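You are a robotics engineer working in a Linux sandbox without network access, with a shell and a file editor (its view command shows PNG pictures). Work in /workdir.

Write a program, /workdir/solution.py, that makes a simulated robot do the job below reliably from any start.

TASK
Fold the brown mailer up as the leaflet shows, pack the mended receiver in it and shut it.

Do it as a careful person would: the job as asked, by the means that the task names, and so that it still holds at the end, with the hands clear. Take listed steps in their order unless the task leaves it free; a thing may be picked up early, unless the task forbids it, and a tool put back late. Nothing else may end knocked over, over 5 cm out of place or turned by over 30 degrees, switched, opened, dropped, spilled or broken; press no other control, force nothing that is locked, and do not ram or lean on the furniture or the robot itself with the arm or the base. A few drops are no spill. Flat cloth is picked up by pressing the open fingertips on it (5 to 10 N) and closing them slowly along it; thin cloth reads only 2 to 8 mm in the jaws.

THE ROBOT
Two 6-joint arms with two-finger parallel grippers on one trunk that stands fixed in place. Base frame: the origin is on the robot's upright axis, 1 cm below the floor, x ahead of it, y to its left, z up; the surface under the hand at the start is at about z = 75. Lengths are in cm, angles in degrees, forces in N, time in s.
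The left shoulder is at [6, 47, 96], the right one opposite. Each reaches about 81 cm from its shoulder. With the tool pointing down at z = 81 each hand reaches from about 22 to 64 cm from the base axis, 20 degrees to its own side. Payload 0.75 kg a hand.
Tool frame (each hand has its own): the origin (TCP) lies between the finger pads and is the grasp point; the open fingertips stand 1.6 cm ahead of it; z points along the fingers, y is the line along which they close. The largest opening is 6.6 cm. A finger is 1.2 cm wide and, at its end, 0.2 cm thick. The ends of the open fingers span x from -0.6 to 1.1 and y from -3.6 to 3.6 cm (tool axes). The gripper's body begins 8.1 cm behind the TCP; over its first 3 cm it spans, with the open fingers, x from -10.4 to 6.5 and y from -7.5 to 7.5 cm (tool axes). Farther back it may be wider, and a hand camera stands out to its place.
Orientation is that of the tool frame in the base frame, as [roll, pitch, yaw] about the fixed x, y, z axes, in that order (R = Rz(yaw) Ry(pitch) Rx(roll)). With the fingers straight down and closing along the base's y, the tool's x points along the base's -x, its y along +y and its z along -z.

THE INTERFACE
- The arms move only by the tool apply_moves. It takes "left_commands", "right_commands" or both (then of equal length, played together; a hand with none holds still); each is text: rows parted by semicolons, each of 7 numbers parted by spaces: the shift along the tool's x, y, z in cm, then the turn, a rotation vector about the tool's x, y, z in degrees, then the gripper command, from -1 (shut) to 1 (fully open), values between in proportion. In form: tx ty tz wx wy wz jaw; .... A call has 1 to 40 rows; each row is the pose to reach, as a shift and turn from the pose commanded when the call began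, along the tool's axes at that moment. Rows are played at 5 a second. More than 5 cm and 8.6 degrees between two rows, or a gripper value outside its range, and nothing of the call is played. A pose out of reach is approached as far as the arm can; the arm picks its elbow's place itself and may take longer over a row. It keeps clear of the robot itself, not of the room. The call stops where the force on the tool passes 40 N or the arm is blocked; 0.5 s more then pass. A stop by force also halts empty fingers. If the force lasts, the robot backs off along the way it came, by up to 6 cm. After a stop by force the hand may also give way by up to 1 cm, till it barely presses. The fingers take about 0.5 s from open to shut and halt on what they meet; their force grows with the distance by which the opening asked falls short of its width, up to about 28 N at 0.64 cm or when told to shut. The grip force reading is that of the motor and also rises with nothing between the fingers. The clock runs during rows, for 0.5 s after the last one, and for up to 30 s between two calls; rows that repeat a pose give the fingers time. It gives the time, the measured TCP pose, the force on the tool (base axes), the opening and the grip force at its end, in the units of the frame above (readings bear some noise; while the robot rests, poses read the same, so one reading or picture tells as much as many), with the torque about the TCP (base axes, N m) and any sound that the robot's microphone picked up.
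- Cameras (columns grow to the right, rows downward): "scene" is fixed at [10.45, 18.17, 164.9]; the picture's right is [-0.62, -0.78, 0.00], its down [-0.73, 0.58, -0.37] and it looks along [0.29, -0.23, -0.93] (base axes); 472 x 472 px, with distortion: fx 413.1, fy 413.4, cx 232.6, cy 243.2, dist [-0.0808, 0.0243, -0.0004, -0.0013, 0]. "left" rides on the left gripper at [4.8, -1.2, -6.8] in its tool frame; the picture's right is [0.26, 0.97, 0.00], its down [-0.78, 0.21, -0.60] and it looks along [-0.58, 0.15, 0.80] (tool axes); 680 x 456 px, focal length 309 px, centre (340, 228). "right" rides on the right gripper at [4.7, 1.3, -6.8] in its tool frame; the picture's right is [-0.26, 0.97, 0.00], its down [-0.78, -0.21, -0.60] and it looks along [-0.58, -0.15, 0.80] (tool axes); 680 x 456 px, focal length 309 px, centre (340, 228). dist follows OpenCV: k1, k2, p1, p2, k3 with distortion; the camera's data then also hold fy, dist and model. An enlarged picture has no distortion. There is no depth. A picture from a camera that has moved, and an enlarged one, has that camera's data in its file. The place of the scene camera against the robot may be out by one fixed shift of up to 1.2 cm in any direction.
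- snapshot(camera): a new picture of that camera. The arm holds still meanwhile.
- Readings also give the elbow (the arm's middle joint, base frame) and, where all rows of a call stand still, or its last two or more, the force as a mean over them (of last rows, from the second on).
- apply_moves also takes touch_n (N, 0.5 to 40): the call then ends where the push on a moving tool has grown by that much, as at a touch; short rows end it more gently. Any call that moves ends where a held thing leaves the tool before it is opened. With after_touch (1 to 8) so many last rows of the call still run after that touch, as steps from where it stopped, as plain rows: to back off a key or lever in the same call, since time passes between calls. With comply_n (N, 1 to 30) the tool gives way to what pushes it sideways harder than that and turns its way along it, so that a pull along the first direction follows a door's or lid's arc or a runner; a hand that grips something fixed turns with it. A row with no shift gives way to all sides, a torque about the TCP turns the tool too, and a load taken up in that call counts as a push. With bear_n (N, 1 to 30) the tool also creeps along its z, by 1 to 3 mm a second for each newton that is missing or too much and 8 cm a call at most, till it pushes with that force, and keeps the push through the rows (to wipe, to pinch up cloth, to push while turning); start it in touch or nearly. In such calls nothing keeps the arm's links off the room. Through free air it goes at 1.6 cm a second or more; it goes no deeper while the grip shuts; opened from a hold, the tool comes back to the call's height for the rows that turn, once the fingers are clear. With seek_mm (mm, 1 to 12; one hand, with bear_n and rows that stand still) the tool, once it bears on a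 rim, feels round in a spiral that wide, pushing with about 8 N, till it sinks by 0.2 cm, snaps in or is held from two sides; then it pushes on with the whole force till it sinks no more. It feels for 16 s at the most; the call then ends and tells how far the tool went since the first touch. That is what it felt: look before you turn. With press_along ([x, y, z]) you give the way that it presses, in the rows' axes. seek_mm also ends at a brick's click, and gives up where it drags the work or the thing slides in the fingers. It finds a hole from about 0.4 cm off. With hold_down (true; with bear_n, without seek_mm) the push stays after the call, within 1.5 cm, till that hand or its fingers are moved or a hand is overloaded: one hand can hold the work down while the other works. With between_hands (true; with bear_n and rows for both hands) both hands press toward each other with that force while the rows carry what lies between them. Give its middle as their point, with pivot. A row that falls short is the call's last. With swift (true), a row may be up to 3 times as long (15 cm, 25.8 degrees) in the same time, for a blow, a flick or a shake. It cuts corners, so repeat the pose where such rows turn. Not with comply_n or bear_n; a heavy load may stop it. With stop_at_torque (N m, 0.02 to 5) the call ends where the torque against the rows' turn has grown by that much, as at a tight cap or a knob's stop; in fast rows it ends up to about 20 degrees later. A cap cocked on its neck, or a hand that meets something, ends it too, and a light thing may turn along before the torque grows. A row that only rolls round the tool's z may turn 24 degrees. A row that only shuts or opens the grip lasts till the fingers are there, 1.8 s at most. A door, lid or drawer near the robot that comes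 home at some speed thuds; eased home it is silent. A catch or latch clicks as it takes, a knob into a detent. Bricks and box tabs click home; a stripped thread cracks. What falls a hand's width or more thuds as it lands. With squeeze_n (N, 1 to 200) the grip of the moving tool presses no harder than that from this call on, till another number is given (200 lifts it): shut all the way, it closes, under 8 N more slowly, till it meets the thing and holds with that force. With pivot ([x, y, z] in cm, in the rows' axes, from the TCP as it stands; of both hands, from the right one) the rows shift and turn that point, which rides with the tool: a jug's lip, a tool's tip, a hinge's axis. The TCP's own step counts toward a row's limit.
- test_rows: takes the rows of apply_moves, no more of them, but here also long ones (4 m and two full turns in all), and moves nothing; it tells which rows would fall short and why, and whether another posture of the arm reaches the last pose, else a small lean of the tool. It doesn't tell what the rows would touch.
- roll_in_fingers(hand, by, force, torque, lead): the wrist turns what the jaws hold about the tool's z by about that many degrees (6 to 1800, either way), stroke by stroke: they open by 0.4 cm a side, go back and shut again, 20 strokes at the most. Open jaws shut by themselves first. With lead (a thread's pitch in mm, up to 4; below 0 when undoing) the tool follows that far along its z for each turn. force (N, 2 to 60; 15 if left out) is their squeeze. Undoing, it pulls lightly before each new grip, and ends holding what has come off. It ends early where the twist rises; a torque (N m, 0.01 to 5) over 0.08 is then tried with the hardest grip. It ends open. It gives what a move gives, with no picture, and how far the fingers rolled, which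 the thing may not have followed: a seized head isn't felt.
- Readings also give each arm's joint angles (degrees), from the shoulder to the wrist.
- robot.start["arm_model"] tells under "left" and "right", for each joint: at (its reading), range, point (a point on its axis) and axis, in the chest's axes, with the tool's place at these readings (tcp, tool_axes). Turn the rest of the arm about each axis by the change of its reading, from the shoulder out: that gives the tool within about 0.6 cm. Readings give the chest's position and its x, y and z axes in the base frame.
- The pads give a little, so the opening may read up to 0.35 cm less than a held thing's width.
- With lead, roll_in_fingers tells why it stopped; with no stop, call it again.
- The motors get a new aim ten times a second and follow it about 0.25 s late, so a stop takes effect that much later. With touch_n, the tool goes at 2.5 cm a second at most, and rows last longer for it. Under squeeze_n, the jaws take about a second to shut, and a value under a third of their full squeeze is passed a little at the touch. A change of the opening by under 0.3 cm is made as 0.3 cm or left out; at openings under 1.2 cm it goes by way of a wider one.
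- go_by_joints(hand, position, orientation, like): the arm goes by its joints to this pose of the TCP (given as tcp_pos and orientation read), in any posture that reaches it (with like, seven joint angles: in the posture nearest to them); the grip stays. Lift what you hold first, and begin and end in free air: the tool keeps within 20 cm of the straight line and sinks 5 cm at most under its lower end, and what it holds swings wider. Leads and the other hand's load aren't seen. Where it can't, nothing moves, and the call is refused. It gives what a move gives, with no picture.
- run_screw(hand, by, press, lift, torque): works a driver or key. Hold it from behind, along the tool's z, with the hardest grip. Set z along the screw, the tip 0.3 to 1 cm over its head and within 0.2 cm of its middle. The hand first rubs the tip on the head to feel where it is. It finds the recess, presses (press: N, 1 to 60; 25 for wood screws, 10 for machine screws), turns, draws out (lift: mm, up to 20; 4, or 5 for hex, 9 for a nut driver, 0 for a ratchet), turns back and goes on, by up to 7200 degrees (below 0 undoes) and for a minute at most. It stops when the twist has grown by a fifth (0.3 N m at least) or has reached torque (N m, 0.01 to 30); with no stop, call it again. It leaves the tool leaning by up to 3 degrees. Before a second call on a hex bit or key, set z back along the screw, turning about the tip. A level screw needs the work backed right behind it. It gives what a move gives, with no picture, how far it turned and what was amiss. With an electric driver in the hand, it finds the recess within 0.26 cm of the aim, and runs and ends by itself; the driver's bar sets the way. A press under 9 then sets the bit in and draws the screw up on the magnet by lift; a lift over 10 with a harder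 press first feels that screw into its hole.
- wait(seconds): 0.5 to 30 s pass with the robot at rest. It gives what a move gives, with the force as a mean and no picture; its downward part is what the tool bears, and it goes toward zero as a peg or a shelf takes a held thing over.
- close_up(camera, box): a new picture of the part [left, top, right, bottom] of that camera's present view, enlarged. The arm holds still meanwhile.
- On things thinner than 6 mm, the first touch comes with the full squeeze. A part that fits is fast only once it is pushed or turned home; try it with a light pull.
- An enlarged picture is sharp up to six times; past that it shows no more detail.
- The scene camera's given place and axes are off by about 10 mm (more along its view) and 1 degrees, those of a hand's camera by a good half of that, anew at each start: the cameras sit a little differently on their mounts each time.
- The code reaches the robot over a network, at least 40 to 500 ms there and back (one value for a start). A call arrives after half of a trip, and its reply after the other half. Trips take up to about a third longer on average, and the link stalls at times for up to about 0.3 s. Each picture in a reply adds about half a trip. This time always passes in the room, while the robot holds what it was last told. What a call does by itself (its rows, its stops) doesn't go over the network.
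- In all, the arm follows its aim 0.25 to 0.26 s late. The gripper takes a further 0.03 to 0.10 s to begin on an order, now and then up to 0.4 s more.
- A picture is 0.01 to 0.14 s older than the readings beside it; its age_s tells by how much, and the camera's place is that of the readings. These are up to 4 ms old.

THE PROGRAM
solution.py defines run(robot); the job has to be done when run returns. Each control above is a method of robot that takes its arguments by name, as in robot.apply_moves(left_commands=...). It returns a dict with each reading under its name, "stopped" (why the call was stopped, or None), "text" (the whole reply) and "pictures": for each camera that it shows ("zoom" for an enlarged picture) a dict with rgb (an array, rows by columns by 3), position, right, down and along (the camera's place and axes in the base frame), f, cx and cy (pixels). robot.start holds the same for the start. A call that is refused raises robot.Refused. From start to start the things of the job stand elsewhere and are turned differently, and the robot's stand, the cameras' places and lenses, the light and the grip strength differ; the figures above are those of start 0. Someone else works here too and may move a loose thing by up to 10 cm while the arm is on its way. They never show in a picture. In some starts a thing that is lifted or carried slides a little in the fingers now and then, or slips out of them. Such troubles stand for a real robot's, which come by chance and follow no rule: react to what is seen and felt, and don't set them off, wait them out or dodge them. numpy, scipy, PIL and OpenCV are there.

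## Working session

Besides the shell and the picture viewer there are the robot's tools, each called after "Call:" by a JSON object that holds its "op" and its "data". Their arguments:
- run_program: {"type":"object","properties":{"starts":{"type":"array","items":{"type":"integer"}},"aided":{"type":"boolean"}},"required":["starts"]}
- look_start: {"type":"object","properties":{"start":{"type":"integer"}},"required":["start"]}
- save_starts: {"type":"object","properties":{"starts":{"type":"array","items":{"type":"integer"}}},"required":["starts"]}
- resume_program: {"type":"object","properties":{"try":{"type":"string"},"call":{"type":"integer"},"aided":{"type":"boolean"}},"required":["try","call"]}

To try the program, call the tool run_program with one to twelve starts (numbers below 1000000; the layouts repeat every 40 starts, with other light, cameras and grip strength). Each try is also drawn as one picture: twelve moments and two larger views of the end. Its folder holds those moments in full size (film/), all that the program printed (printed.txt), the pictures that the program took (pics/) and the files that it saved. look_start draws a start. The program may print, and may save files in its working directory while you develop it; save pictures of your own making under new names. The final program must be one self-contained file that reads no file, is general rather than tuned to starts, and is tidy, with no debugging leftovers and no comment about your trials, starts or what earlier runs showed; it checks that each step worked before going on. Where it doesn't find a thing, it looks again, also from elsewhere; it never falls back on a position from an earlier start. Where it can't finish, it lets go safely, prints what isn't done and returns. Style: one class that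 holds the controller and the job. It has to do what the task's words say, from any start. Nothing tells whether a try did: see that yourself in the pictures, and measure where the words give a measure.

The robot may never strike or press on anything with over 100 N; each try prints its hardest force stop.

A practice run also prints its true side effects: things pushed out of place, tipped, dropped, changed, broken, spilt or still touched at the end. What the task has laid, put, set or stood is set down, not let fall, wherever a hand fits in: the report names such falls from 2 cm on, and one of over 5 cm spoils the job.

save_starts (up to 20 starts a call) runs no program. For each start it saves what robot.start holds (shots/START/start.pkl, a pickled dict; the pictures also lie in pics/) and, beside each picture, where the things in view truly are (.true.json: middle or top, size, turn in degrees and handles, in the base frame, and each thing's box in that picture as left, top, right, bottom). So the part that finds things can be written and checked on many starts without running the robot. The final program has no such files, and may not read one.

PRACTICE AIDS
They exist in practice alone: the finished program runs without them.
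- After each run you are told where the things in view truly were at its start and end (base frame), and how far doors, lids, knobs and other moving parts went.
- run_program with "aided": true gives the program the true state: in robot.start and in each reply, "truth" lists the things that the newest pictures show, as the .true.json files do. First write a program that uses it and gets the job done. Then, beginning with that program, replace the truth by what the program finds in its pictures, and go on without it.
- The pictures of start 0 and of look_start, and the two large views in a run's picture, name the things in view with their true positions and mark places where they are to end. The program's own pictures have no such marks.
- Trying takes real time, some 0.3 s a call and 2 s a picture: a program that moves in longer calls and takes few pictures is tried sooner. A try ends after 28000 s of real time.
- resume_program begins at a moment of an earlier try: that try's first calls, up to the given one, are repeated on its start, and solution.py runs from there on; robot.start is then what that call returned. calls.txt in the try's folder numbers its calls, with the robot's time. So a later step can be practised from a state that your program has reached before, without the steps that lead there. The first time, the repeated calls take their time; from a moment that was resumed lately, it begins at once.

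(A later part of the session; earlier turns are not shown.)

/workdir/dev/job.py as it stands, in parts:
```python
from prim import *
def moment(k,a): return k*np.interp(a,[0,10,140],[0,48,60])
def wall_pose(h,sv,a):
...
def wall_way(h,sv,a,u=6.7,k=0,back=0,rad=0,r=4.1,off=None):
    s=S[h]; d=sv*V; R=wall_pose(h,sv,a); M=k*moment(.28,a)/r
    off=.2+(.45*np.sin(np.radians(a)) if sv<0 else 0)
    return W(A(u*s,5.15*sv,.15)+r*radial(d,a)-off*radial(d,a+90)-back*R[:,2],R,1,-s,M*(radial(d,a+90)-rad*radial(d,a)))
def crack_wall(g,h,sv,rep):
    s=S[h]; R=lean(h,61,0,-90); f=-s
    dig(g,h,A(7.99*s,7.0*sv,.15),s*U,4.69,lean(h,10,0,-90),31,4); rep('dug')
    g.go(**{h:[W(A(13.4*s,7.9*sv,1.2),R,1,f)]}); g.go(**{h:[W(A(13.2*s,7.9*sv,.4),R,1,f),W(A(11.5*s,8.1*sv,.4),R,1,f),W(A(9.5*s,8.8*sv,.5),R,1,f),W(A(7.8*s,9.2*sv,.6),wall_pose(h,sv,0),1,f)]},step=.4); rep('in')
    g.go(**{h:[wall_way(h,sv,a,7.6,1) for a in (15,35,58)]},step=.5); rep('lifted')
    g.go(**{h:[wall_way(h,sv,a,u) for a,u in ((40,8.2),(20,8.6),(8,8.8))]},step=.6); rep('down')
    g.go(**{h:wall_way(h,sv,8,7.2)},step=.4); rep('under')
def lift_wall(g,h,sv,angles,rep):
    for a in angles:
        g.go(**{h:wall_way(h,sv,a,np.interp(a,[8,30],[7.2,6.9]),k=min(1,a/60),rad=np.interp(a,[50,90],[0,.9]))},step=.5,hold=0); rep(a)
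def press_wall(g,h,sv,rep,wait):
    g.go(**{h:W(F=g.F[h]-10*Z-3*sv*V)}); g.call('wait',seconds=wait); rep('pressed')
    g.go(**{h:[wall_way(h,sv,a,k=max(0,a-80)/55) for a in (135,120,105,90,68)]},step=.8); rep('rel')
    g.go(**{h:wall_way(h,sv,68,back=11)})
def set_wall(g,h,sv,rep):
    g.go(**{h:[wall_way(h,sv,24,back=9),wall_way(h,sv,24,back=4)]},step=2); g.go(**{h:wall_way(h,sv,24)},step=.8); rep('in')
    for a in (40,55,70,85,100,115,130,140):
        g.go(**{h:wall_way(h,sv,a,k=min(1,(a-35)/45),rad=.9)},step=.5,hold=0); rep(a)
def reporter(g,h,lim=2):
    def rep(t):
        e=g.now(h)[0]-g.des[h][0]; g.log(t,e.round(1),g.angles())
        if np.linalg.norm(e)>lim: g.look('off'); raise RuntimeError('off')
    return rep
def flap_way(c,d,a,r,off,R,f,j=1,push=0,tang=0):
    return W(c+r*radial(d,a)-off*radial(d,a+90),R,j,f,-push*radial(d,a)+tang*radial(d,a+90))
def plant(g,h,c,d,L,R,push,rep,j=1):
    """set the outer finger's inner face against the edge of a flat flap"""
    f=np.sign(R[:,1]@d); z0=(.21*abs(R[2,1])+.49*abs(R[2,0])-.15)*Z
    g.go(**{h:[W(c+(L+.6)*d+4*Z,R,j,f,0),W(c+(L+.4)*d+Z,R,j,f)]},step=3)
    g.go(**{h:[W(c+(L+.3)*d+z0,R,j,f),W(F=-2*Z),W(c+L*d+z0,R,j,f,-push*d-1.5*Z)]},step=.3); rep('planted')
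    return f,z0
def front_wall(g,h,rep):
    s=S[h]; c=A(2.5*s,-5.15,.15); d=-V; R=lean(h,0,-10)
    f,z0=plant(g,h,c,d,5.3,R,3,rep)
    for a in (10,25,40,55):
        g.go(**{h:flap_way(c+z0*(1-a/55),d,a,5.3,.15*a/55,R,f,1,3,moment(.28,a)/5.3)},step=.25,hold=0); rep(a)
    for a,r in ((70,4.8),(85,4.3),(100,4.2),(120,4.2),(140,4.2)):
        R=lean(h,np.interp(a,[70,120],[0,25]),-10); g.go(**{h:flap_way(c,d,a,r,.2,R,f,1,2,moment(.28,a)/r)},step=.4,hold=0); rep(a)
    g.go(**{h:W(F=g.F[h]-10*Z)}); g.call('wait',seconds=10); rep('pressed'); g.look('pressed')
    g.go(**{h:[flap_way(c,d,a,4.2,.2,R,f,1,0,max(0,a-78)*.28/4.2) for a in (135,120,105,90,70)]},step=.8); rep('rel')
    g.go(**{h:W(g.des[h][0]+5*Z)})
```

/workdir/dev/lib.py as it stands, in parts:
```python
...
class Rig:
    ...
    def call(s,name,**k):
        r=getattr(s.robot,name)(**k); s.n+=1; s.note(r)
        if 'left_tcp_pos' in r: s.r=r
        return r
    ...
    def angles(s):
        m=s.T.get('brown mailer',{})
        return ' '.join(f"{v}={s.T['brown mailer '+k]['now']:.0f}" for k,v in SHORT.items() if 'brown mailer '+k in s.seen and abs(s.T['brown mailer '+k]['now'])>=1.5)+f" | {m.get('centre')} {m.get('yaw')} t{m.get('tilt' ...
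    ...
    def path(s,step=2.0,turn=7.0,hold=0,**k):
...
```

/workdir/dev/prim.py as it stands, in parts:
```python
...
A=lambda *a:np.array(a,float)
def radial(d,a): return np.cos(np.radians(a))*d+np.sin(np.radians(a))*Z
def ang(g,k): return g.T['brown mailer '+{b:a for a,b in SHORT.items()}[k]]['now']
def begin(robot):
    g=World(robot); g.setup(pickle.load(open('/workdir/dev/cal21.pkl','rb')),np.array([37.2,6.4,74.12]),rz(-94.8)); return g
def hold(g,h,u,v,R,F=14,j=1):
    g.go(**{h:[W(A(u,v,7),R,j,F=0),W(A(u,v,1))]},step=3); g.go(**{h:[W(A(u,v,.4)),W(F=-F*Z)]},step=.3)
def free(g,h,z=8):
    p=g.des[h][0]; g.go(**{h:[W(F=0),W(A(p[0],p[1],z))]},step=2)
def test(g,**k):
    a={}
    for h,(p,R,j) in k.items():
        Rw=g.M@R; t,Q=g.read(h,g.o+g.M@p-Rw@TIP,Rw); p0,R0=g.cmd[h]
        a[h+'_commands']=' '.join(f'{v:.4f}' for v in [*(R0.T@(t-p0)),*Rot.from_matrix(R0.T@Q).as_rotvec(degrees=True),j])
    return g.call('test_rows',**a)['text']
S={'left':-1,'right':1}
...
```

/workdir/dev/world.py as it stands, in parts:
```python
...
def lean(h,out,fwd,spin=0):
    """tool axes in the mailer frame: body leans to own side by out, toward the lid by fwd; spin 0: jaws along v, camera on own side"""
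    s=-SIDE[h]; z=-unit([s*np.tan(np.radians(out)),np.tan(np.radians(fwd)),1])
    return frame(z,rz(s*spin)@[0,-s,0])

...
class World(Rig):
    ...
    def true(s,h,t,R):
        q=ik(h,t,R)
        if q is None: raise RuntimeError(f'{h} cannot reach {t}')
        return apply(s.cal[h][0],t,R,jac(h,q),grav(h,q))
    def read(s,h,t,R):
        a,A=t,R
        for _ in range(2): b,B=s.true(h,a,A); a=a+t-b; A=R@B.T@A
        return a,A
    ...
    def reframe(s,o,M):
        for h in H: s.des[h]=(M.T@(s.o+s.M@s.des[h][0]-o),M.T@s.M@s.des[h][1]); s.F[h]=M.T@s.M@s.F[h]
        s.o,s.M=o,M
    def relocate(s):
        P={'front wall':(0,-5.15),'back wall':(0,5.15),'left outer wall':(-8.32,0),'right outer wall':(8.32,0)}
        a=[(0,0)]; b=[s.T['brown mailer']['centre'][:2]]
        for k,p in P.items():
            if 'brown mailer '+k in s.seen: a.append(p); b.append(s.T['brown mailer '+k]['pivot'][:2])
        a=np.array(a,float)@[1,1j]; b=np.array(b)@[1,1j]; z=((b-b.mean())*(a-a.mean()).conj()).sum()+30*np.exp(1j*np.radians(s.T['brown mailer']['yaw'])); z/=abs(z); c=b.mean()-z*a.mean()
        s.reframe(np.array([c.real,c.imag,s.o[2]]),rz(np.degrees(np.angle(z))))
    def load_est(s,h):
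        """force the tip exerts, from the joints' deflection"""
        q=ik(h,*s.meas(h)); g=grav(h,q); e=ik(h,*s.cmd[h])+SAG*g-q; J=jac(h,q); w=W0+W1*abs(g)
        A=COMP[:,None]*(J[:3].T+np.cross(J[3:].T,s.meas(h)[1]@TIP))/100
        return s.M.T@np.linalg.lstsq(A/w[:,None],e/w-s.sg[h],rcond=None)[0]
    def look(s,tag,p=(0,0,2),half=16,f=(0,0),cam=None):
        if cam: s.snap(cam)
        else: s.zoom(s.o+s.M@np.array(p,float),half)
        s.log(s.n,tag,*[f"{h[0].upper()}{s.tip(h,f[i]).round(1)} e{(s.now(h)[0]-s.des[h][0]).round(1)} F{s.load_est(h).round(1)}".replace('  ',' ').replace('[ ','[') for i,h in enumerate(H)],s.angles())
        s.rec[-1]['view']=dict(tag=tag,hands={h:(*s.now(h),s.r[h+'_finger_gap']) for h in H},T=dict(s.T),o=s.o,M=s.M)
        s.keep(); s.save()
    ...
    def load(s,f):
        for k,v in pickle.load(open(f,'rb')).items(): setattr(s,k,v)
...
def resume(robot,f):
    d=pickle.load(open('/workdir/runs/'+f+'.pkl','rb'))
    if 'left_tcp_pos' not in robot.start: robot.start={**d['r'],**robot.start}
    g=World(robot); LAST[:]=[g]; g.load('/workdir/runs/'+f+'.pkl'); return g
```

```bash
cd /workdir && sed -i 's/cut -c1-330 $R\/log.txt/sed "s\/  *\/ \/g; s\/\\[ \/[\/g" $R\/log.txt | cut -c1-300/' show && ./show 3 500
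```

```text
runs/051_start21
13 start L[-20.1 -0.1 13.9] e[-0.1 -0.1 -0.1] F[0.3 -0.1 -7.6] R[11.8 -0.1 7.4] e[-0.1 -0. 0.1] F[0.8 -0.4 1.3] | [35.8, 0.7, 74.3] -90.0 t0
0 -0.0(0.00,0.00,0.00) [2.02 3.01 0.53] [1. 5.2 1.5] [-12.5 10.7 8.3] [35.7, 0.5, 74.3]
3 0.2(-0.00,-0.01,0.00) [2.02 2.99 0.53] [0.2 4.9 5. ] [-9.2 1.1 -7.4] [35.7, 0.5, 74.3]
6 1.4(0.01,0.01,0.04) [2.04 3. 0.53] [-0.2 4.8 6.2] [-7.2 -1.8 -7.4] [35.7, 0.5, 74.3]
9 5.3(0.01,0.02,0.04) [2.04 3. 0.53] [-0.3 4.9 7.6] [-7.8 0.2 -7.2] [35.7, 0.5, 74.3]
12 7.5(-0.02,0.01,0.06) [2.05 3. 0.53] [-0.7 4.9 8.5] [-8.1 0.2 -7.5] [35.7, 0.5, 74.3]
16 11.6(0.03,0.01,0.09) [2.05 3.01 0.53] [-0.8 5. 8.7] [-7.7 -2.1 -6.5] [35.7, 0.5, 74.3]
20 14.6(0.00,0.02,0.11) [2.05 3.01 0.53] [-1.7 4.6 10.8] [-8.6 0.6 -7.7] [35.7, 0.5, 74.3]
26 18.6(-0.01,0.04,0.11) [2.05 3.01 0.53] [-1.5 5. 12.1] [-10.1 3.3 -7.9] [35.7, 0.5, 74.3]
34 30.6(0.01,0.05,0.03) [2.05 3.01 0.53] [-0.1 5.6 8.9] [-10.6 2.8 -4.6] [35.7, 0.5, 74.3]
42 9.8(-0.53,-2.57,3.07) [2.02 3. 0.57] [-1.3 1.2 5.6] [-2.2 0.5 -7.2] [35.7, 0.5, 74.3]
FW=10 | [35.7, 0.5, 74.3] -90.0 t0
```

```bash
cd /workdir && python3 - <<'E'
s=open('dev/job.py').read()
s=s[:s.index('def front_wall')]+'''def edge_way(c,d,L,a,depth,R,j,push=0,tang=0,out=0):
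    """the flap's edge lies on the outer finger's inner face, depth above its tip; once they are parallel the tip bears on the flap"""
    f=np.sign(R[:,1]@d); e=radial(d,a); n=radial(d,a+90); z=R[:,2] if R[:,2]@n<0 and a<130 else -e
    return W(c+(L+out)*e-.15*n+depth*z,R,j,f,-push*e+tang*n)
def start_flap(g,h,c,d,L,R0,M,rep,push=4.5,j=.4,top=40,depth=1.):
    """R0: upright tool with the jaws along d"""
    tilt=lambda t:rv(np.cross(d,Z),t)@R0
    plant(g,h,c,d,L,tilt(-11),push,rep,j)
    g.go(**{h:[edge_way(c,d,L,a,0,tilt(t),j,push,M/L*min(1,a/10)) for a,t in ((10,-11),(20,-6),(30,2),(top,top-28))]},step=.25,turn=3); rep('first')
    g.go(**{h:[edge_way(c,d,L,20,0,tilt(-6),j,1),edge_way(c,d,L,15,0,tilt(-11),j,0,0,.6),edge_way(c,d,L,14,depth,tilt(-15),j,0,0,.6)]},step=.5); rep('let go')
    g.go(**{h:[edge_way(c,d,L,14,depth,tilt(-15),j,2.5)]+[edge_way(c,d,L,a,depth,tilt(-15),j,2.5,M/L) for a in (30,45)]},step=.3); rep('second')
    return tilt(-15)
def front_wall(g,h,rep):
    s=S[h]; c=A(2.2*s,-5.15,.15); d=-V; j=.4
    R=start_flap(g,h,c,d,5.3,lean(h,0,0),16,rep)
    for a in (60,75,90,105,120,130,140):
        R=lean(h,np.interp(a,[75,120],[0,25]),-15); g.go(**{h:edge_way(c,d,5.3,a,1,R,j,2,4)},step=.4,hold=0); rep(a)
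    g.go(**{h:W(F=g.F[h]-10*Z)}); g.call('wait',seconds=10); rep('pressed'); g.look('pressed')
    g.go(**{h:[edge_way(c,d,5.3,a,1,R,j,0,max(0,a-80)/15) for a in (135,120,105,90,70)]},step=.8); rep('rel')
    g.go(**{h:W(g.des[h][0]+5*Z)})
'''
s=s.replace("g.log(t,e.round(1),g.angles())","g.log(t,e.round(1),g.load_est(h).round(1),g.angles())")
open('dev/job.py','w').write(s)
E
cat > solution.py <<'E'
import sys; sys.path.insert(0,'/workdir/dev')
from job import *
@guarded
def run(robot):
    g=resume(robot,'020_start21/state10'); h='left'; o='right'; rep=reporter(g,h)
    g.go(left=W(A(-20,0,14))); g.look('start'); g.relocate()
    hold(g,o,4,3.4,lean('right',42,0),15,0)
    front_wall(g,h,rep)
    g.go(left=W(A(-19,0,10))); free(g,o); g.look('FW'); g.relocate()
E
```

```text
(no output)
```

Call:
{"op": "resume_program", "data": {"try": "020_start21", "call": 10, "aided": true}}

```text
start 21: the program ran to its end; ended at 39 s after 9 calls; force stops 0; side effects: post box is still touched; post box back is still touched; picture: runs/052_start21/film.png
truly, at the start (base frame, cm): brown mailer middle [37.2, 6.4, 74.3], turned -95.0 degrees; mended receiver middle [53.9, -18.9, 75.3], turned -1.0 degrees; brown mailer inside top [37.6, 6.4, 74.4], turned -95.0 degrees; brown mailer left front ear middle [30.4, 17.2, 74.3], turned to -0.0 degrees (shut 90.0, open 0.0); brown mailer left outer wall middle [38.1, 17.4, 74.3], turned to -0.0 degrees (shut 90.0, open 0.0); brown mailer front wall middle [29.4, 7.1, 74.3], turned to 0.0 degrees (shut 90.0, open 0.0); brown mailer left wall top middle [38.4, 20.3, 74.3], turned to -0.0 degrees (shut 90.0, open 0.0); brown mailer left inner wall middle [38.6, 23.2, 74.3], turned to -0.0 degrees (shut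 90.0, open 0.0); brown mailer left back ear middle [45.7, 15.9, 74.3], turned to 0.0 degrees (shut 90.0, open 0.0); brown mailer back wall middle [45.0, 5.7, 74.3], turned to -0.0 degrees (shut 90.0, open 0.0); brown mailer right front ear middle [28.7, -3.1, 74.3], turned to -0.0 degrees (shut 90.0, open 0.0); brown mailer right outer wall middle [36.3, -4.6, 74.3], turned to -0.0 degrees (shut 90.0, open 0.0); brown mailer right inner wall middle [35.8, -10.4, 74.3], turned to -0.0 degrees (shut 90.0, open 0.0); brown mailer right wall top middle [36.0, -7.5, 74.3], turned to -0.0 degrees (shut 90.0, open 0.0); brown mailer left lid wing middle [53.4, 14.2, 74.3], turned to 0.0 degrees (shut 90.0, open 0.0); brown mailer right back ear middle [44.0, -4.4, 74.3], turned to 0.0 degrees (shut 90.0, open 0.0)
truly, at the end (base frame, cm): brown mailer middle [35.8, 0.8, 74.3], turned -90.0 degrees; mended receiver middle [53.9, -18.9, 75.3], turned -1.0 degrees; brown mailer inside top [36.2, 0.8, 74.4], turned -90.0 degrees; brown mailer front wall middle [28.0, 0.8, 74.3], turned to 0.0 degrees (shut 90.0, open 0.0); brown mailer back wall middle [43.6, 0.8, 74.3], turned to 0.0 degrees (shut 90.0, open 0.0); brown mailer right back ear middle [43.4, -9.4, 74.3], turned to 0.0 degrees (shut 90.0, open 0.0); brown mailer right outer wall middle [35.8, -10.2, 74.3], turned to 0.0 degrees (shut 90.0, open 0.0); brown mailer left front ear middle [28.1, 11.0, 74.3], turned to 0.0 degrees (shut 90.0, open 0.0); brown mailer right wall top middle [35.8, -13.2, 74.3], turned to 0.6 degrees (shut 90.0, open 0.0); brown mailer left outer wall middle [35.8, 11.8, 74.3], turned to 0.0 degrees (shut 90.0, open 0.0); brown mailer right front ear middle [28.1, -9.4, 74.3], turned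 to 0.0 degrees (shut 90.0, open 0.0); brown mailer left wall top middle [35.8, 14.8, 74.3], turned to 0.3 degrees (shut 90.0, open 0.0); brown mailer right inner wall middle [35.8, -16.1, 74.3], turned to -0.0 degrees (shut 90.0, open 0.0); brown mailer right lid wing middle [51.3, -8.3, 74.3], turned to 0.0 degrees (shut 90.0, open 0.0); brown mailer lid middle [51.2, 0.8, 74.3], turned to 0.0 degrees (shut 90.0, open 0.0); brown mailer left back ear middle [43.4, 11.0, 74.3], turned to 0.0 degrees (shut 90.0, open 0.0)
truly, parts that move: brown mailer left front ear turns from 90 (shut) to 0 (open) degrees: -0 at the start, -0 to -0 on the way, 0 at the end; brown mailer left outer wall turns from 90 (shut) to 0 (open) degrees: -0 at the start, -0 to -0 on the way, 0 at the end; brown mailer front wall turns from 90 (shut) to 0 (open) degrees: 0 at the start, 0 to 0 on the way, 0 at the end; brown mailer left wall top turns from 90 (shut) to 0 (open) degrees: -0 at the start, -0 to 0.3 on the way, 0.3 at the end; brown mailer left inner wall turns from 90 (shut) to 0 (open) degrees: -0 at the start, -0 to -0 on the way, -0 at the end; brown mailer left back ear turns from 90 (shut) to 0 (open) degrees: 0 at the start, 0 to 0 on the way, 0 at the end; brown mailer back wall turns from 90 (shut) to 0 (open) degrees: -0 at the start, -0 to -0 on the way, 0 at the end; brown mailer right front ear turns from 90 (shut) to 0 (open) degrees: -0 at the start, -0 to -0 on the way, 0 at the end
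ABORT RuntimeError('off') ['run:110', 'run:8', 'front_wall:57', 'start_flap:51', 'rep:33']
```

```bash
cd /workdir && ./show 3 500
```

```text
runs/052_start21
13 start L[-20.1 -0.1 13.8] e[-0.1 -0.1 -0.2] F[-1.1 -1.2 -2.8] R[11.8 -0.1 7.4] e[-0.1 -0. 0.1] F[0.8 -0.4 1.3] | [35.8, 0.7, 74.3] -90.0 t0
planted [-0.2 -0. 0. ] [0. 4.4 -0.1] | [35.8, 0.8, 74.3] -90.0 t0
first [-0.9 2.7 0. ] [0.1 0.6 2.2] | [35.8, 0.8, 74.3] -90.0 t0
19 off L[-3.1 -4.3 3. ] e[-0.9 2.7 0. ] F[0.1 0.6 2.2] R[3.9 3.4 0.7] e[-0.1 0. 0.3] F[3.7 -7.2 -20.3] | [35.8, 0.8, 74.3] -90.0 t0
ABORT RuntimeError('off') ['run:110', 'run:8', 'front_wall:57', 'start_flap:51', 'rep:33']
```

```bash
cd /workdir && sed -i 's/R=start_flap(g,h,c,d,5.3,lean(h,0,0),16,rep)/R=start_flap(g,h,c,d,5.3,lean(h,0,0),19,rep,7)/' dev/job.py && sed -i "s/hold(g,o,4,3.4,lean('right',42,0),15,0)/hold(g,o,3,3.4,lean('right',42,0),16,0)/" solution.py
```

```text
(no output)
```

Call:
{"op": "resume_program", "data": {"try": "020_start21", "call": 10, "aided": true}}

```text
start 21: the program ran to its end; ended at 40 s after 9 calls; force stops 0; side effects: post box back is still touched; picture: runs/053_start21/film.png
truly, at the start (base frame, cm): brown mailer middle [37.2, 6.4, 74.3], turned -95.0 degrees; mended receiver middle [53.9, -18.9, 75.3], turned -1.0 degrees; brown mailer inside top [37.6, 6.4, 74.4], turned -95.0 degrees; brown mailer left front ear middle [30.4, 17.2, 74.3], turned to -0.0 degrees (shut 90.0, open 0.0); brown mailer left outer wall middle [38.1, 17.4, 74.3], turned to -0.0 degrees (shut 90.0, open 0.0); brown mailer front wall middle [29.4, 7.1, 74.3], turned to 0.0 degrees (shut 90.0, open 0.0); brown mailer left wall top middle [38.4, 20.3, 74.3], turned to -0.0 degrees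 (shut 90.0, open 0.0); brown mailer left inner wall middle [38.6, 23.2, 74.3], turned to -0.0 degrees (shut 90.0, open 0.0); brown mailer left back ear middle [45.7, 15.9, 74.3], turned to 0.0 degrees (shut 90.0, open 0.0); brown mailer back wall middle [45.0, 5.7, 74.3], turned to -0.0 degrees (shut 90.0, open 0.0); brown mailer right front ear middle [28.7, -3.1, 74.3], turned to -0.0 degrees (shut 90.0, open 0.0); brown mailer right outer wall middle [36.3, -4.6, 74.3], turned to -0.0 degrees (shut 90.0, open 0.0); brown mailer right inner wall middle [35.8, -10.4, 74.3], turned to -0.0 degrees (shut 90.0, open 0.0); brown mailer right wall top middle [36.0, -7.5, 74.3], turned to -0.0 degrees (shut 90.0, open 0.0); brown mailer left lid wing middle [53.4, 14.2, 74.3], turned to 0.0 degrees (shut 90.0, open 0.0); brown mailer right back ear middle [44.0, -4.4, 74.3], turned to 0.0 degrees (shut 90.0, open 0.0)
truly, at the end (base frame, cm): brown mailer middle [35.6, 0.7, 74.3], turned -90.0 degrees; mended receiver middle [53.9, -18.9, 75.3], turned -1.0 degrees; brown mailer inside top [36.0, 0.7, 74.4], turned -90.0 degrees; brown mailer back wall middle [43.4, 0.7, 74.3], turned to 0.0 degrees (shut 90.0, open 0.0); brown mailer front wall middle [27.8, 0.6, 74.7], turned to 8.8 degrees (shut 90.0, open 0.0); brown mailer right back ear middle [43.3, -9.5, 74.3], turned to 0.0 degrees (shut 90.0, open 0.0); brown mailer right outer wall middle [35.6, -10.3, 74.3], turned to 0.0 degrees (shut 90.0, open 0.0); brown mailer left front ear middle [27.9, 10.8, 74.7], turned to 0.0 degrees (shut 90.0, open 0.0); brown mailer left outer wall middle [35.5, 11.7, 74.3], turned to 0.1 degrees (shut 90.0, open 0.0); brown mailer right wall top middle [35.7, -13.3, 74.3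], turned to 0.6 degrees (shut 90.0, open 0.0); brown mailer left wall top middle [35.5, 14.6, 74.3], turned to 0.3 degrees (shut 90.0, open 0.0); brown mailer lid middle [51.0, 0.8, 74.3], turned to -0.0 degrees (shut 90.0, open 0.0); brown mailer right front ear middle [28.0, -9.6, 74.7], turned to 0.0 degrees (shut 90.0, open 0.0); brown mailer right lid wing middle [51.1, -8.4, 74.3], turned to 0.0 degrees (shut 90.0, open 0.0); brown mailer right inner wall middle [35.7, -16.2, 74.3], turned to -0.0 degrees (shut 90.0, open 0.0); brown mailer left back ear middle [43.2, 10.9, 74.3], turned to 0.0 degrees (shut 90.0, open 0.0)
truly, parts that move: brown mailer left front ear turns from 90 (shut) to 0 (open) degrees: -0 at the start, -0 to -0 on the way, 0 at the end; brown mailer left outer wall turns from 90 (shut) to 0 (open) degrees: -0 at the start, -0 to 0.1 on the way, 0.1 at the end; brown mailer front wall turns from 90 (shut) to 0 (open) degrees: 0 at the start, 0 to 8.8 on the way, 8.8 at the end; brown mailer left wall top turns from 90 (shut) to 0 (open) degrees: -0 at the start, -0 to 0.3 on the way, 0.3 at the end; brown mailer left inner wall turns from 90 (shut) to 0 (open) degrees: -0 at the start, -0 to -0 on the way, -0 at the end; brown mailer left back ear turns from 90 (shut) to 0 (open) degrees: 0 at the start, 0 to 0 on the way, 0 at the end; brown mailer back wall turns from 90 (shut) to 0 (open) degrees: -0 at the start, -0 to -0 on the way, 0 at the end; brown mailer right front ear turns from 90 (shut) to 0 (open) degrees: -0 at the start, -0 to -0 on the way, 0 at the end
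ABORT RuntimeError('off') ['run:110', 'run:8', 'front_wall:57', 'start_flap:51', 'rep:33']
```

```bash
cd /workdir && ./show 3 500
```

```text
runs/053_start21
13 start L[-20.1 -0.1 13.8] e[-0.1 -0.1 -0.2] F[-1.1 -1.2 -2.8] R[11.8 -0.1 7.4] e[-0.1 -0. 0.1] F[0.8 -0.4 1.3] | [35.8, 0.7, 74.3] -90.0 t0
planted [-0.1 -0.2 -0. ] [-0.3 7.1 -0.8] | [35.6, 0.7, 74.3] -90.0 t0
first [-1. 3.1 -0. ] [-0.9 1.7 6.8] FW=9 | [35.6, 0.7, 74.3] -90.0 t0
19 off L[-3.2 -4. 2.9] e[-1. 3.1 -0. ] F[-0.9 1.7 6.8] R[2.9 3.2 0.7] e[-0.1 -0.2 0.3] F[-0.7 -5.4 -19.5] FW=9 | [35.6, 0.7, 74.3] -90.0 t0
ABORT RuntimeError('off') ['run:110', 'run:8', 'front_wall:57', 'start_flap:51', 'rep:33']
```

```bash
cd /workdir && cat > solution.py <<'E'
import sys; sys.path.insert(0,'/workdir/dev')
from job import *
@guarded
def run(robot):
    g=resume(robot,'053_start21/state19'); h='left'; o='right'
    c=A(-2.2,-5.15,.15); d=-V; R=lean(h,0,-15); f=np.sign(R[:,1]@d)
    g.go(left=[W(F=0),flap_way(c+5*Z,d,0,5.3,0,R,f),flap_way(c+3*Z,d,0,5.3,0,R,f)])
    L=[]
    for a in (3,6,9,12,16,20,26,34,42,50):
        g.go(**{h:flap_way(c+3*Z,d,a,5.3,0,R,f)},step=.15,hold=0); L.append(f"{a}:{(g.now(h)[0]-g.des[h][0])[2]:.2f}/{g.load_est(h)[2]:.1f}")
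    g.log(*L); g.relocate()
    g.go(left=[edge_way(c+3*Z,d,5.3,10,.8,R,1,0,0,.7),edge_way(c,d,5.3,10,.7,R,1,0,0,.7)],step=.5)
    g.go(left=edge_way(c,d,5.3,10,.7,R,1,3),step=.3)
    for a in (14,18,22,26,30,34,38,42,46,52,58,66,75,85,95):
        g.go(left=edge_way(c,d,5.3,a,.7,R,1,3,3),step=.2,hold=0); b=ang(g,'FW'); F=g.load_est(h)
        g.log(a,b,(g.now(h)[0]-g.des[h][0]).round(2),F.round(1),g.T['brown mailer']['centre'])
        if b<a-20: break
    g.look('end')
E
```

```text
(no output)
```

Call:
{"op": "resume_program", "data": {"try": "053_start21", "call": 19, "aided": true}}

```text
start 21: the program ran to its end; ended at 80 s after 30 calls; force stops 0; side effects: post box is still touched; post box front is still touched; picture: runs/054_start21/film.png
truly, at the start (base frame, cm): brown mailer middle [37.2, 6.4, 74.3], turned -95.0 degrees; mended receiver middle [53.9, -18.9, 75.3], turned -1.0 degrees; brown mailer inside top [37.6, 6.4, 74.4], turned -95.0 degrees; brown mailer left front ear middle [30.4, 17.2, 74.3], turned to -0.0 degrees (shut 90.0, open 0.0); brown mailer left outer wall middle [38.1, 17.4, 74.3], turned to -0.0 degrees (shut 90.0, open 0.0); brown mailer front wall middle [29.4, 7.1, 74.3], turned to 0.0 degrees (shut 90.0, open 0.0); brown mailer left wall top middle [38.4, 20.3, 74.3], turned to -0.0 degrees (shut 90.0, open 0.0); brown mailer left inner wall middle [38.6, 23.2, 74.3], turned to -0.0 degrees (shut 90.0, open 0.0); brown mailer left back ear middle [45.7, 15.9, 74.3], turned to 0.0 degrees (shut 90.0, open 0.0); brown mailer back wall middle [45.0, 5.7, 74.3], turned to -0.0 degrees (shut 90.0, open 0.0); brown mailer right front ear middle [28.7, -3.1, 74.3], turned to -0.0 degrees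 (shut 90.0, open 0.0); brown mailer right outer wall middle [36.3, -4.6, 74.3], turned to -0.0 degrees (shut 90.0, open 0.0); brown mailer right inner wall middle [35.8, -10.4, 74.3], turned to -0.0 degrees (shut 90.0, open 0.0); brown mailer right wall top middle [36.0, -7.5, 74.3], turned to -0.0 degrees (shut 90.0, open 0.0); brown mailer left lid wing middle [53.4, 14.2, 74.3], turned to 0.0 degrees (shut 90.0, open 0.0); brown mailer right back ear middle [44.0, -4.4, 74.3], turned to 0.0 degrees (shut 90.0, open 0.0)
truly, at the end (base frame, cm): brown mailer middle [35.7, 0.7, 74.3], turned -90.0 degrees; mended receiver middle [53.9, -18.9, 75.3], turned -1.0 degrees; brown mailer front wall middle [30.9, 0.7, 76.9], turned to 97.0 degrees (shut 90.0, open 0.0); brown mailer back wall middle [43.5, 0.7, 74.3], turned to 0.0 degrees (shut 90.0, open 0.0); brown mailer right back ear middle [43.4, -9.5, 74.3], turned to 0.0 degrees (shut 90.0, open 0.0); brown mailer right outer wall middle [35.7, -10.3, 74.3], turned to 0.0 degrees (shut 90.0, open 0.0); brown mailer left front ear middle [30.9, 10.9, 76.8], turned to 0.0 degrees (shut 90.0, open 0.0); brown mailer right front ear middle [30.8, -9.5, 76.8], turned to 0.0 degrees (shut 90.0, open 0.0); brown mailer right wall top middle [35.7, -13.3, 74.3], turned to 0.6 degrees (shut 90.0, open 0.0); brown mailer left outer wall middle [35.7, 11.7, 74.3], turned to 0.0 degrees (shut 90.0, open 0.0); brown mailer lid middle [51.1, 0.7, 74.3], turned to -0.0 degrees (shut 90.0, open 0.0); brown mailer right lid wing middle [51.2, -8.4, 74.3], turned to 0.0 degrees (shut 90.0, open 0.0); brown mailer left wall top middle [35.7, 14.7, 74.3], turned to 0.3 degrees (shut 90.0, open 0.0); brown mailer right inner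 wall middle [35.7, -16.2, 74.3], turned to -0.0 degrees (shut 90.0, open 0.0); brown mailer left back ear middle [43.4, 10.9, 74.3], turned to 0.0 degrees (shut 90.0, open 0.0); brown mailer left inner wall middle [35.7, 17.6, 74.3], turned to -0.0 degrees (shut 90.0, open 0.0)
truly, parts that move: brown mailer left front ear turns from 90 (shut) to 0 (open) degrees: -0 at the start, -0 to -0 on the way, 0 at the end; brown mailer left outer wall turns from 90 (shut) to 0 (open) degrees: -0 at the start, -0 to 0.1 on the way, 0 at the end; brown mailer front wall turns from 90 (shut) to 0 (open) degrees: 0 at the start, 0 to 97 on the way, 97 at the end; brown mailer left wall top turns from 90 (shut) to 0 (open) degrees: -0 at the start, -0 to 0.3 on the way, 0.3 at the end; brown mailer left inner wall turns from 90 (shut) to 0 (open) degrees: -0 at the start, -0 to -0 on the way, -0 at the end; brown mailer left back ear turns from 90 (shut) to 0 (open) degrees: 0 at the start, 0 to 0 on the way, 0 at the end; brown mailer back wall turns from 90 (shut) to 0 (open) degrees: -0 at the start, -0 to -0 on the way, 0 at the end; brown mailer right front ear turns from 90 (shut) to 0 (open) degrees: -0 at the start, -0 to -0 on the way, 0 at the end
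```

```bash
cd /workdir && ./show 3 500
```

```text
runs/054_start21
3:-0.08/-1.1 6:0.11/-1.1 9:0.08/-0.4 12:0.16/-1.5 16:0.19/-0.8 20:0.11/0.2 26:0.21/0.4 34:0.11/1.9 42:0.10/2.0 50:0.13/3.1
14 13.4 [-0.03 -0.13 -0.14] [0.1 3.8 3.7] [35.6, 0.7, 74.3]
18 17.4 [-0.04 -0.11 -0.14] [-0.2 3.8 4.5] [35.6, 0.7, 74.3]
22 21.6 [-0.08 -0.12 -0.14] [-1.2 3.3 6.8] [35.6, 0.7, 74.3]
26 25.6 [-0.04 -0.1 -0.14] [-0.6 3.7 7.3] [35.6, 0.7, 74.3]
30 29.3 [-0.06 -0.12 -0.16] [-1.6 3.2 9.6] [35.6, 0.7, 74.3]
34 34.4 [-0.06 -0.08 -0.07] [-0.8 3.7 8. ] [35.6, 0.7, 74.3]
38 38.3 [-0.07 -0.09 -0.1 ] [-1.1 3.6 6.7] [35.6, 0.7, 74.3]
42 41.5 [-0.06 -0.12 -0.14] [-0.2 4.2 1.6] [35.6, 0.6, 74.3]
46 47.2 [-0.06 0. -0.01] [-0.3 4. 1.2] [35.6, 0.6, 74.3]
52 60.1 [-0.04 0.51 0.24] [-0.6 2.9 1.6] [35.6, 0.6, 74.3]
58 63.2 [-0.1 0.34 0.03] [-2.3 2.1 4.3] [35.6, 0.6, 74.3]
66 73.2 [-0.15 0.55 -0.07] [-1.5 1.8 8. ] [35.6, 0.7, 74.3]
75 80.4 [-0.18 0.37 -0.3 ] [-1.6 1.7 8.1] [35.6, 0.7, 74.3]
85 87.7 [-0.23 0.15 -0.39] [-2.6 1. 9.5] [35.6, 0.7, 74.3]
95 97.0 [-0.25 0.09 -0.42] [-2.1 0.8 7.5] [35.7, 0.7, 74.3]
49 end L[-2.4 -1.6 5.2] e[-0.2 0.1 -0.4] F[-2.1 0.8 7.5] R[2.9 3.3 0.7] e[-0.1 -0.2 0.3] F[-0.4 -1.3 -12.9] FW=97 | [35.7, 0.7, 74.3] -90.0 t0
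```

```bash
cd /workdir && python3 - <<'E'
s=open('dev/job.py').read()
s=s[:s.index('def start_flap')]+'''def start_flap(g,h,c,d,L,R0,M,rep,j=1,depth=.7):
    """R0: upright tool with the jaws along d"""
    tilt=lambda t:rv(np.cross(d,Z),t)@R0; push=max(4,1.7*M/L)
    plant(g,h,c,d,L,tilt(-10),push,rep,j)
    g.go(**{h:[edge_way(c,d,L,a,0,tilt(t),j,push,M/L*min(1,a/10)) for a,t in ((10,-10),(20,-7),(29,-3))]},step=.2,turn=3); rep('first')
    R=tilt(-18); f=np.sign(R[:,1]@d)
    g.go(**{h:[edge_way(c,d,L,16,0,tilt(-8),j,1),edge_way(c,d,L,10,0,tilt(-14),j,0,0,.6),W(c+(L+.4)*d,R,j,f),W(c+(L-.3)*d,R,j,f,-3*d)]},step=.5); rep('under')
    g.go(**{h:[edge_way(c,d,L,a,depth,R,j,3,k*M/L) for a,k in ((14,1),(30,1),(45,.7))]},step=.25); rep('second')
    return R
def front_wall(g,h,rep):
    s=S[h]; c=A(2.2*s,-5.15,.15); d=-V; j=.4
    R=start_flap(g,h,c,d,5.3,lean(h,0,0),20,rep,j)
    for a in (60,80,100,120,130,140,150):
        R=lean(h,np.interp(a,[75,120],[0,25]),-15); g.go(**{h:edge_way(c,d,5.3,a,np.interp(a,[60,100],[.7,1.1]),R,j,2,2.3)},step=.4,hold=0); rep(a)
    g.go(**{h:W(F=g.F[h]-10*Z)}); g.call('wait',seconds=10); rep('pressed'); g.look('pressed')
    g.go(**{h:[edge_way(c,d,5.3,a,1.1,R,j,0,max(0,a-80)/20) for a in (135,120,105,90,70)]},step=.8); rep('rel')
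    g.go(**{h:W(g.des[h][0]+5*Z)})
'''
s=s.replace("np.interp(a,[0,10,140],[0,48,60])","np.interp(a,[0,10,30,55,140],[0,55,70,45,50])")
s=s.replace("def reporter(g,h,lim=2)","def reporter(g,h,lim=4)")
a=s.index("    g.go(**{h:[wall_way(h,sv,a,7.6,1)"); b=s.index("def lift_wall")
s=s[:a]+'''    for a in (15,35,55,72):
        w=wall_way(h,sv,a,8.0,1); w['F']=w['F']-s*5*U; g.go(**{h:w},step=.4); rep(a)
    g.go(**{h:[wall_way(h,sv,a,u) for a,u in ((55,8.2),(35,8.5),(20,8.8))]+[wall_way(h,sv,20,8.8,back=7)]},step=.8); rep('down')
'''+s[b:]
open('dev/job.py','w').write(s)
E
cat > solution.py <<'E'
import sys; sys.path.insert(0,'/workdir/dev')
from job import *
@guarded
def run(robot):
    g=resume(robot,'020_start21/state10'); h='left'; o='right'; rep=reporter(g,h)
    g.go(left=W(A(-20,0,14))); g.look('start'); g.relocate()
    hold(g,o,3,3.4,lean('right',42,0),16,0)
    front_wall(g,h,rep)
    g.go(left=W(A(-19,0,10))); free(g,o); g.look('FW'); g.relocate()
    hold(g,o,1,-.8,rz(-20)@lean('right',30,0),16,0)
    crack_wall(g,h,1,rep); g.look('A')
    free(g,o); hold(g,o,15,0,lean('right',35,0),15)
    g.look('side'); g.relocate()
    set_wall(g,h,1,rep); press_wall(g,h,1,rep,10); g.look('BW B'); g.relocate()
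E
```

```text
(no output)
```

Call:
{"op": "resume_program", "data": {"try": "020_start21", "call": 10, "aided": true}}

```text
start 21: the program ran to its end; ended at 42 s after 9 calls; force stops 0; side effects: post box is still touched; picture: runs/055_start21/film.png
truly, at the start (base frame, cm): brown mailer middle [37.2, 6.4, 74.3], turned -95.0 degrees; mended receiver middle [53.9, -18.9, 75.3], turned -1.0 degrees; brown mailer inside top [37.6, 6.4, 74.4], turned -95.0 degrees; brown mailer left front ear middle [30.4, 17.2, 74.3], turned to -0.0 degrees (shut 90.0, open 0.0); brown mailer left outer wall middle [38.1, 17.4, 74.3], turned to -0.0 degrees (shut 90.0, open 0.0); brown mailer front wall middle [29.4, 7.1, 74.3], turned to 0.0 degrees (shut 90.0, open 0.0); brown mailer left wall top middle [38.4, 20.3, 74.3], turned to -0.0 degrees (shut 90.0, open 0.0); brown mailer left inner wall middle [38.6, 23.2, 74.3], turned to -0.0 degrees (shut 90.0, open 0.0); brown mailer left back ear middle [45.7, 15.9, 74.3], turned to 0.0 degrees (shut 90.0, open 0.0); brown mailer back wall middle [45.0, 5.7, 74.3], turned to -0.0 degrees (shut 90.0, open 0.0); brown mailer right front ear middle [28.7, -3.1, 74.3], turned to -0.0 degrees (shut 90.0, open 0.0); brown mailer right outer wall middle [36.3, -4.6, 74.3], turned to -0.0 degrees (shut 90.0, open 0.0); brown mailer right inner wall middle [35.8, -10.4, 74.3], turned to -0.0 degrees (shut 90.0, open 0.0); brown mailer right wall top middle [36.0, -7.5, 74.3], turned to -0.0 degrees (shut 90.0, open 0.0); brown mailer left lid wing middle [53.4, 14.2, 74.3], turned to 0.0 degrees (shut 90.0, open 0.0); brown mailer right back ear middle [44.0, -4.4, 74.3], turned to 0.0 degrees (shut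 90.0, open 0.0)
truly, at the end (base frame, cm): brown mailer middle [35.9, 0.7, 74.3], turned -90.0 degrees; mended receiver middle [53.9, -18.9, 75.3], turned -1.0 degrees; brown mailer inside top [36.3, 0.7, 74.4], turned -90.0 degrees; brown mailer front wall middle [28.1, 0.8, 74.6], turned to 7.0 degrees (shut 90.0, open 0.0); brown mailer back wall middle [43.7, 0.7, 74.3], turned to 0.0 degrees (shut 90.0, open 0.0); brown mailer right back ear middle [43.4, -9.6, 74.3], turned to 0.0 degrees (shut 90.0, open 0.0); brown mailer right outer wall middle [35.8, -10.3, 74.3], turned to 0.1 degrees (shut 90.0, open 0.0); brown mailer left front ear middle [28.3, 11.0, 74.6], turned to 0.0 degrees (shut 90.0, open 0.0); brown mailer right wall top middle [35.7, -13.3, 74.3], turned to 0.6 degrees (shut 90.0, open 0.0); brown mailer right front ear middle [28.1, -9.5, 74.6], turned to 0.0 degrees (shut 90.0, open 0.0); brown mailer lid middle [51.3, 0.6, 74.3], turned to -0.0 degrees (shut 90.0, open 0.0); brown mailer left outer wall middle [35.9, 11.7, 74.3], turned to 0.1 degrees (shut 90.0, open 0.0); brown mailer right lid wing middle [51.3, -8.5, 74.3], turned to 0.0 degrees (shut 90.0, open 0.0); brown mailer right inner wall middle [35.7, -16.2, 74.3], turned to -0.0 degrees (shut 90.0, open 0.0); brown mailer left back ear middle [43.6, 10.9, 74.3], turned to 0.0 degrees (shut 90.0, open 0.0); brown mailer left wall top middle [36.0, 14.7, 74.3], turned to 0.3 degrees (shut 90.0, open 0.0)
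truly, parts that move: brown mailer left front ear turns from 90 (shut) to 0 (open) degrees: -0 at the start, -0 to -0 on the way, 0 at the end; brown mailer left outer wall turns from 90 (shut) to 0 (open) degrees: -0 at the start, -0 to 0.1 on the way, 0.1 at the end; brown mailer front wall turns from 90 (shut) to 0 (open) degrees: 0 at the start, 0 to 25.9 on the way, 7 at the end; brown mailer left wall top turns from 90 (shut) to 0 (open) degrees: -0 at the start, -0 to 0.3 on the way, 0.3 at the end; brown mailer left inner wall turns from 90 (shut) to 0 (open) degrees: -0 at the start, -0 to -0 on the way, -0 at the end; brown mailer left back ear turns from 90 (shut) to 0 (open) degrees: 0 at the start, 0 to 0 on the way, 0 at the end; brown mailer back wall turns from 90 (shut) to 0 (open) degrees: -0 at the start, -0 to 0.1 on the way, 0 at the end; brown mailer right front ear turns from 90 (shut) to 0 (open) degrees: -0 at the start, -0 to -0 on the way, 0 at the end
ABORT RuntimeError('short') ['run:110', 'run:8', 'front_wall:58', 'start_flap:53', 'go:89', 'play:52']
```

```bash
cd /workdir && ./show 4 320
```

```text
runs/055_start21
13 start L[-20.1 -0.1 13.8] e[-0.1 -0.1 -0.2] F[-1.1 -1.2 -2.8] R[11.8 -0.1 7.4] e[-0.1 -0. 0.1] F[0.8 -0.4 1.3] | [35.8, 0.7, 74.3] -90.0 t0
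planted [-0.1 -0. -0.1] [-0.6 5.9 5.5] | [35.8, 0.7, 74.3] -90.0 t0
first [-0.2 -0.1 -0.3] [-0.7 6.8 7.4] FW=26 | [35.8, 0.7, 74.3] -90.0 t0
 !! 19 ["left hand out of reach, approached as far as the arm can: row 6 (row 6: the arm would meet the robot's body; short by 1.3 cm and 1.0 degrees)"]
ABORT RuntimeError('short') ['run:110', 'run:8', 'front_wall:58', 'start_flap:53', 'go:89', 'play:52']
```

```bash
cd /workdir && cat > solution.py <<'E'
import sys; sys.path.insert(0,'/workdir/dev')
from job import *
@guarded
def run(robot):
    g=resume(robot,'020_start21/state10'); h='left'; o='right'
    g.go(left=W(A(-10,0,14)),right=W(A(30,5,14)),step=3); g.reframe(A(0,0,74.1),rz(-90))
    for name,R in (('f-18',lean(h,0,-18)),('up',lean(h,0,0)),('s90',lean(h,0,0,-90)),('s90f-25',lean(h,0,-25,-90)),('s90o60',lean(h,60,0,-90))):
        for z in (0,8):
            L=[]
            for y in (-5,2,8,14,20):
                lo,hi=16,34
                for i in range(6):
                    x=(lo+hi)/2; t=test(g,left=(A(-y,x,z+(3 if 'o60' in name else 0)),R,1))
                    if 'short' in t or 'would' in t: lo=x; why=t
                    else: hi=x
                L.append(f"{hi:.1f}{'b' if 'body' in why else '?'}")
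            g.log(name,z,*L)
    g.log(why[:400]); g.log(t[:200])
E
```

```text
(no output)
```

Call:
{"op": "resume_program", "data": {"try": "020_start21", "call": 10, "aided": true}}

```text
start 21: the program ran to its end; ended at 49 s after 301 calls; force stops 0; side effects: none; picture: runs/056_start21/film.png
truly, at the start (base frame, cm): brown mailer middle [37.2, 6.4, 74.3], turned -95.0 degrees; mended receiver middle [53.9, -18.9, 75.3], turned -1.0 degrees; brown mailer inside top [37.6, 6.4, 74.4], turned -95.0 degrees; brown mailer left front ear middle [30.4, 17.2, 74.3], turned to -0.0 degrees (shut 90.0, open 0.0); brown mailer left outer wall middle [38.1, 17.4, 74.3], turned to -0.0 degrees (shut 90.0, open 0.0); brown mailer front wall middle [29.4, 7.1, 74.3], turned to 0.0 degrees (shut 90.0, open 0.0); brown mailer left wall top middle [38.4, 20.3, 74.3], turned to -0.0 degrees (shut 90.0, open 0.0); brown mailer left inner wall middle [38.6, 23.2, 74.3], turned to -0.0 degrees (shut 90.0, open 0.0); brown mailer left back ear middle [45.7, 15.9, 74.3], turned to 0.0 degrees (shut 90.0, open 0.0); brown mailer back wall middle [45.0, 5.7, 74.3], turned to -0.0 degrees (shut 90.0, open 0.0); brown mailer right front ear middle [28.7, -3.1, 74.3], turned to -0.0 degrees (shut 90.0, open 0.0); brown mailer right outer wall middle [36.3, -4.6, 74.3], turned to -0.0 degrees (shut 90.0, open 0.0); brown mailer right inner wall middle [35.8, -10.4, 74.3], turned to -0.0 degrees (shut 90.0, open 0.0); brown mailer right wall top middle [36.0, -7.5, 74.3], turned to -0.0 degrees (shut 90.0, open 0.0); brown mailer left lid wing middle [53.4, 14.2, 74.3], turned to 0.0 degrees (shut 90.0, open 0.0); brown mailer right back ear middle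 [44.0, -4.4, 74.3], turned to 0.0 degrees (shut 90.0, open 0.0)
truly, at the end (base frame, cm): brown mailer middle [35.8, 0.7, 74.3], turned -90.0 degrees; mended receiver middle [53.9, -18.9, 75.3], turned -1.0 degrees; brown mailer inside top [36.2, 0.7, 74.4], turned -90.0 degrees; racing wheel middle [38.1, -38.2, 77.7], turned -4.0 degrees; brown mailer left outer wall middle [35.8, 11.7, 74.3], turned to -0.0 degrees (shut 90.0, open 0.0); brown mailer left wall top middle [35.8, 14.7, 74.3], turned to 0.3 degrees (shut 90.0, open 0.0); brown mailer left inner wall middle [35.8, 17.6, 74.3], turned to -0.0 degrees (shut 90.0, open 0.0); brown mailer left front ear middle [28.2, 10.9, 74.3], turned to 0.0 degrees (shut 90.0, open 0.0); racing wheel middle [29.7, -37.6, 77.7], turned -4.0 degrees; brown mailer left back ear middle [43.5, 10.9, 74.3], turned to 0.0 degrees (shut 90.0, open 0.0); brown mailer front wall middle [28.0, 0.7, 74.3], turned to 0.0 degrees (shut 90.0, open 0.0); wheel board middle [33.5, -41.3, 74.7], turned -94.0 degrees; car battery middle [50.7, -38.4, 75.2], turned -94.0 degrees; brown mailer back wall middle [43.6, 0.7, 74.3], turned to 0.0 degrees (shut 90.0, open 0.0); racing wheel middle [29.2, -44.4, 77.7], turned 176.0 degrees; brown mailer right inner wall middle [35.8, -16.2, 74.3], turned to 0.0 degrees (shut 90.0, open 0.0)
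truly, parts that move: brown mailer left front ear turns from 90 (shut) to 0 (open) degrees: -0 at the start, -0 to -0 on the way, 0 at the end; brown mailer left outer wall turns from 90 (shut) to 0 (open) degrees: -0 at the start, -0 to -0 on the way, -0 at the end; brown mailer front wall turns from 90 (shut) to 0 (open) degrees: 0 at the start, 0 to 0 on the way, 0 at the end; brown mailer left wall top turns from 90 (shut) to 0 (open) degrees: -0 at the start, -0 to 0.3 on the way, 0.3 at the end; brown mailer left inner wall turns from 90 (shut) to 0 (open) degrees: -0 at the start, -0 to -0 on the way, -0 at the end; brown mailer left back ear turns from 90 (shut) to 0 (open) degrees: 0 at the start, 0 to 0 on the way, 0 at the end; brown mailer back wall turns from 90 (shut) to 0 (open) degrees: -0 at the start, -0 to -0 on the way, 0 at the end; brown mailer right front ear turns from 90 (shut) to 0 (open) degrees: -0 at the start, -0 to -0 on the way, 0 at the end
```

```bash
cd /workdir && ./show 4 320; python3 - <<'E'
import json,glob
for i in range(40):
    f=glob.glob(f'/workdir/shots/{i}/pics/*scene.true.json')[0]; T=json.load(open(f)); T=T if isinstance(T,list) else T.get('things',T)
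    m=[t for t in T if t['name']=='brown mailer']; l=[t for t in T if 'leaflet' in t['name'] or 'card' in t['name']]
    if i<40: print(i,m[0]['centre'][:2] if m else None,m[0]['yaw'] if m else None,[(t['name'][:8],t.get('centre'),t.get('yaw')) for t in l][:1],end=' | ' if i%2==0 else '\n')
E
```

```text
runs/056_start21
f-18 0 28.7b 28.7b 28.7b 28.7b 28.7b
f-18 8 19.4b 19.4b 19.4b 19.4b 19.4b
up 0 25.3b 25.3b 25.3b 25.3b 25.3b
up 8 18.5b 18.5b 18.5b 18.5b 18.5b
s90 0 23.3b 23.3b 23.3b 23.6b 23.6b
s90 8 18.5b 18.5b 18.5b 18.5b 18.5b
s90f-25 0 27.8b 27.8b 27.8b 27.8b 28.1b
s90f-25 8 19.4b 19.4b 19.4b 19.7b 19.7b
s90o60 0 23.9b 23.9b 23.9b 24.2b 24.2b
s90o60 8 18.8b 19.1b 19.1b 19.1b 19.4b
left hand would fall short: row 1 (row 1: the arm would meet the robot's body; short by 0.3 cm and 2.0 degrees; no clear posture reaches the last pose from here; it does with the tool turned by [-11.0, 5.0, -9.0] degrees about the base axes)
left hand would fall short: row 1 (row 1: the arm would meet the robot's body; short by 0.3 cm and 2.0 degrees; no clear posture reaches the last pose from here; it does with the tool turned by [-11.0
0 [34.0, 9.1] -118.0 [] | 1 [32.6, 17.2] -103.0 []
2 [37.4, 8.4] -57.0 [] | 3 [39.1, 11.0] -74.0 []
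4 [29.5, 3.2] -70.0 [] | 5 [28.0, 12.3] -106.0 [('leaflet', [67.2, 21.8, 86.3], -86.0)]
6 [29.4, 13.6] -82.0 [] | 7 [29.5, 12.1] -104.0 []
8 [38.7, 21.7] -102.0 [] | 9 [29.9, 19.7] -97.0 []
10 [37.2, 10.1] -122.0 [] | 11 [37.6, 13.6] -102.0 []
12 [31.8, 9.4] -74.0 [] | 13 [38.2, 5.8] -82.0 []
14 [30.8, 15.1] -91.0 [] | 15 [38.1, 10.3] -113.0 []
16 [30.9, -7.1] -116.0 [] | 17 [37.3, 1.1] -65.0 []
18 [26.7, 5.7] -82.0 [] | 19 [38.1, 8.8] -98.0 []
20 [40.0, 8.9] -82.0 [] | 21 [37.2, 6.4] -95.0 []
22 [29.6, -5.8] -72.0 [] | 23 [30.8, 9.4] -84.0 []
24 [28.6, 14.4] -60.0 [] | 25 [29.3, 10.8] -73.0 []
26 [32.3, -4.9] -94.0 [] | 27 [31.2, 7.4] -76.0 []
28 [38.3, 4.7] -106.0 [] | 29 [32.8, 12.0] -85.0 []
30 [38.2, 13.9] -116.0 [] | 31 [33.9, 15.2] -105.0 []
32 [36.5, 15.4] -65.0 [] | 33 [30.0, 5.4] -77.0 []
34 [34.2, 18.7] -91.0 [] | 35 [30.4, 10.5] -104.0 []
36 [33.0, -4.8] -61.0 [] | 37 [36.2, 15.5] -114.0 []
38 [29.7, 4.7] -62.0 [] | 39 [35.4, 12.8] -62.0 []
```

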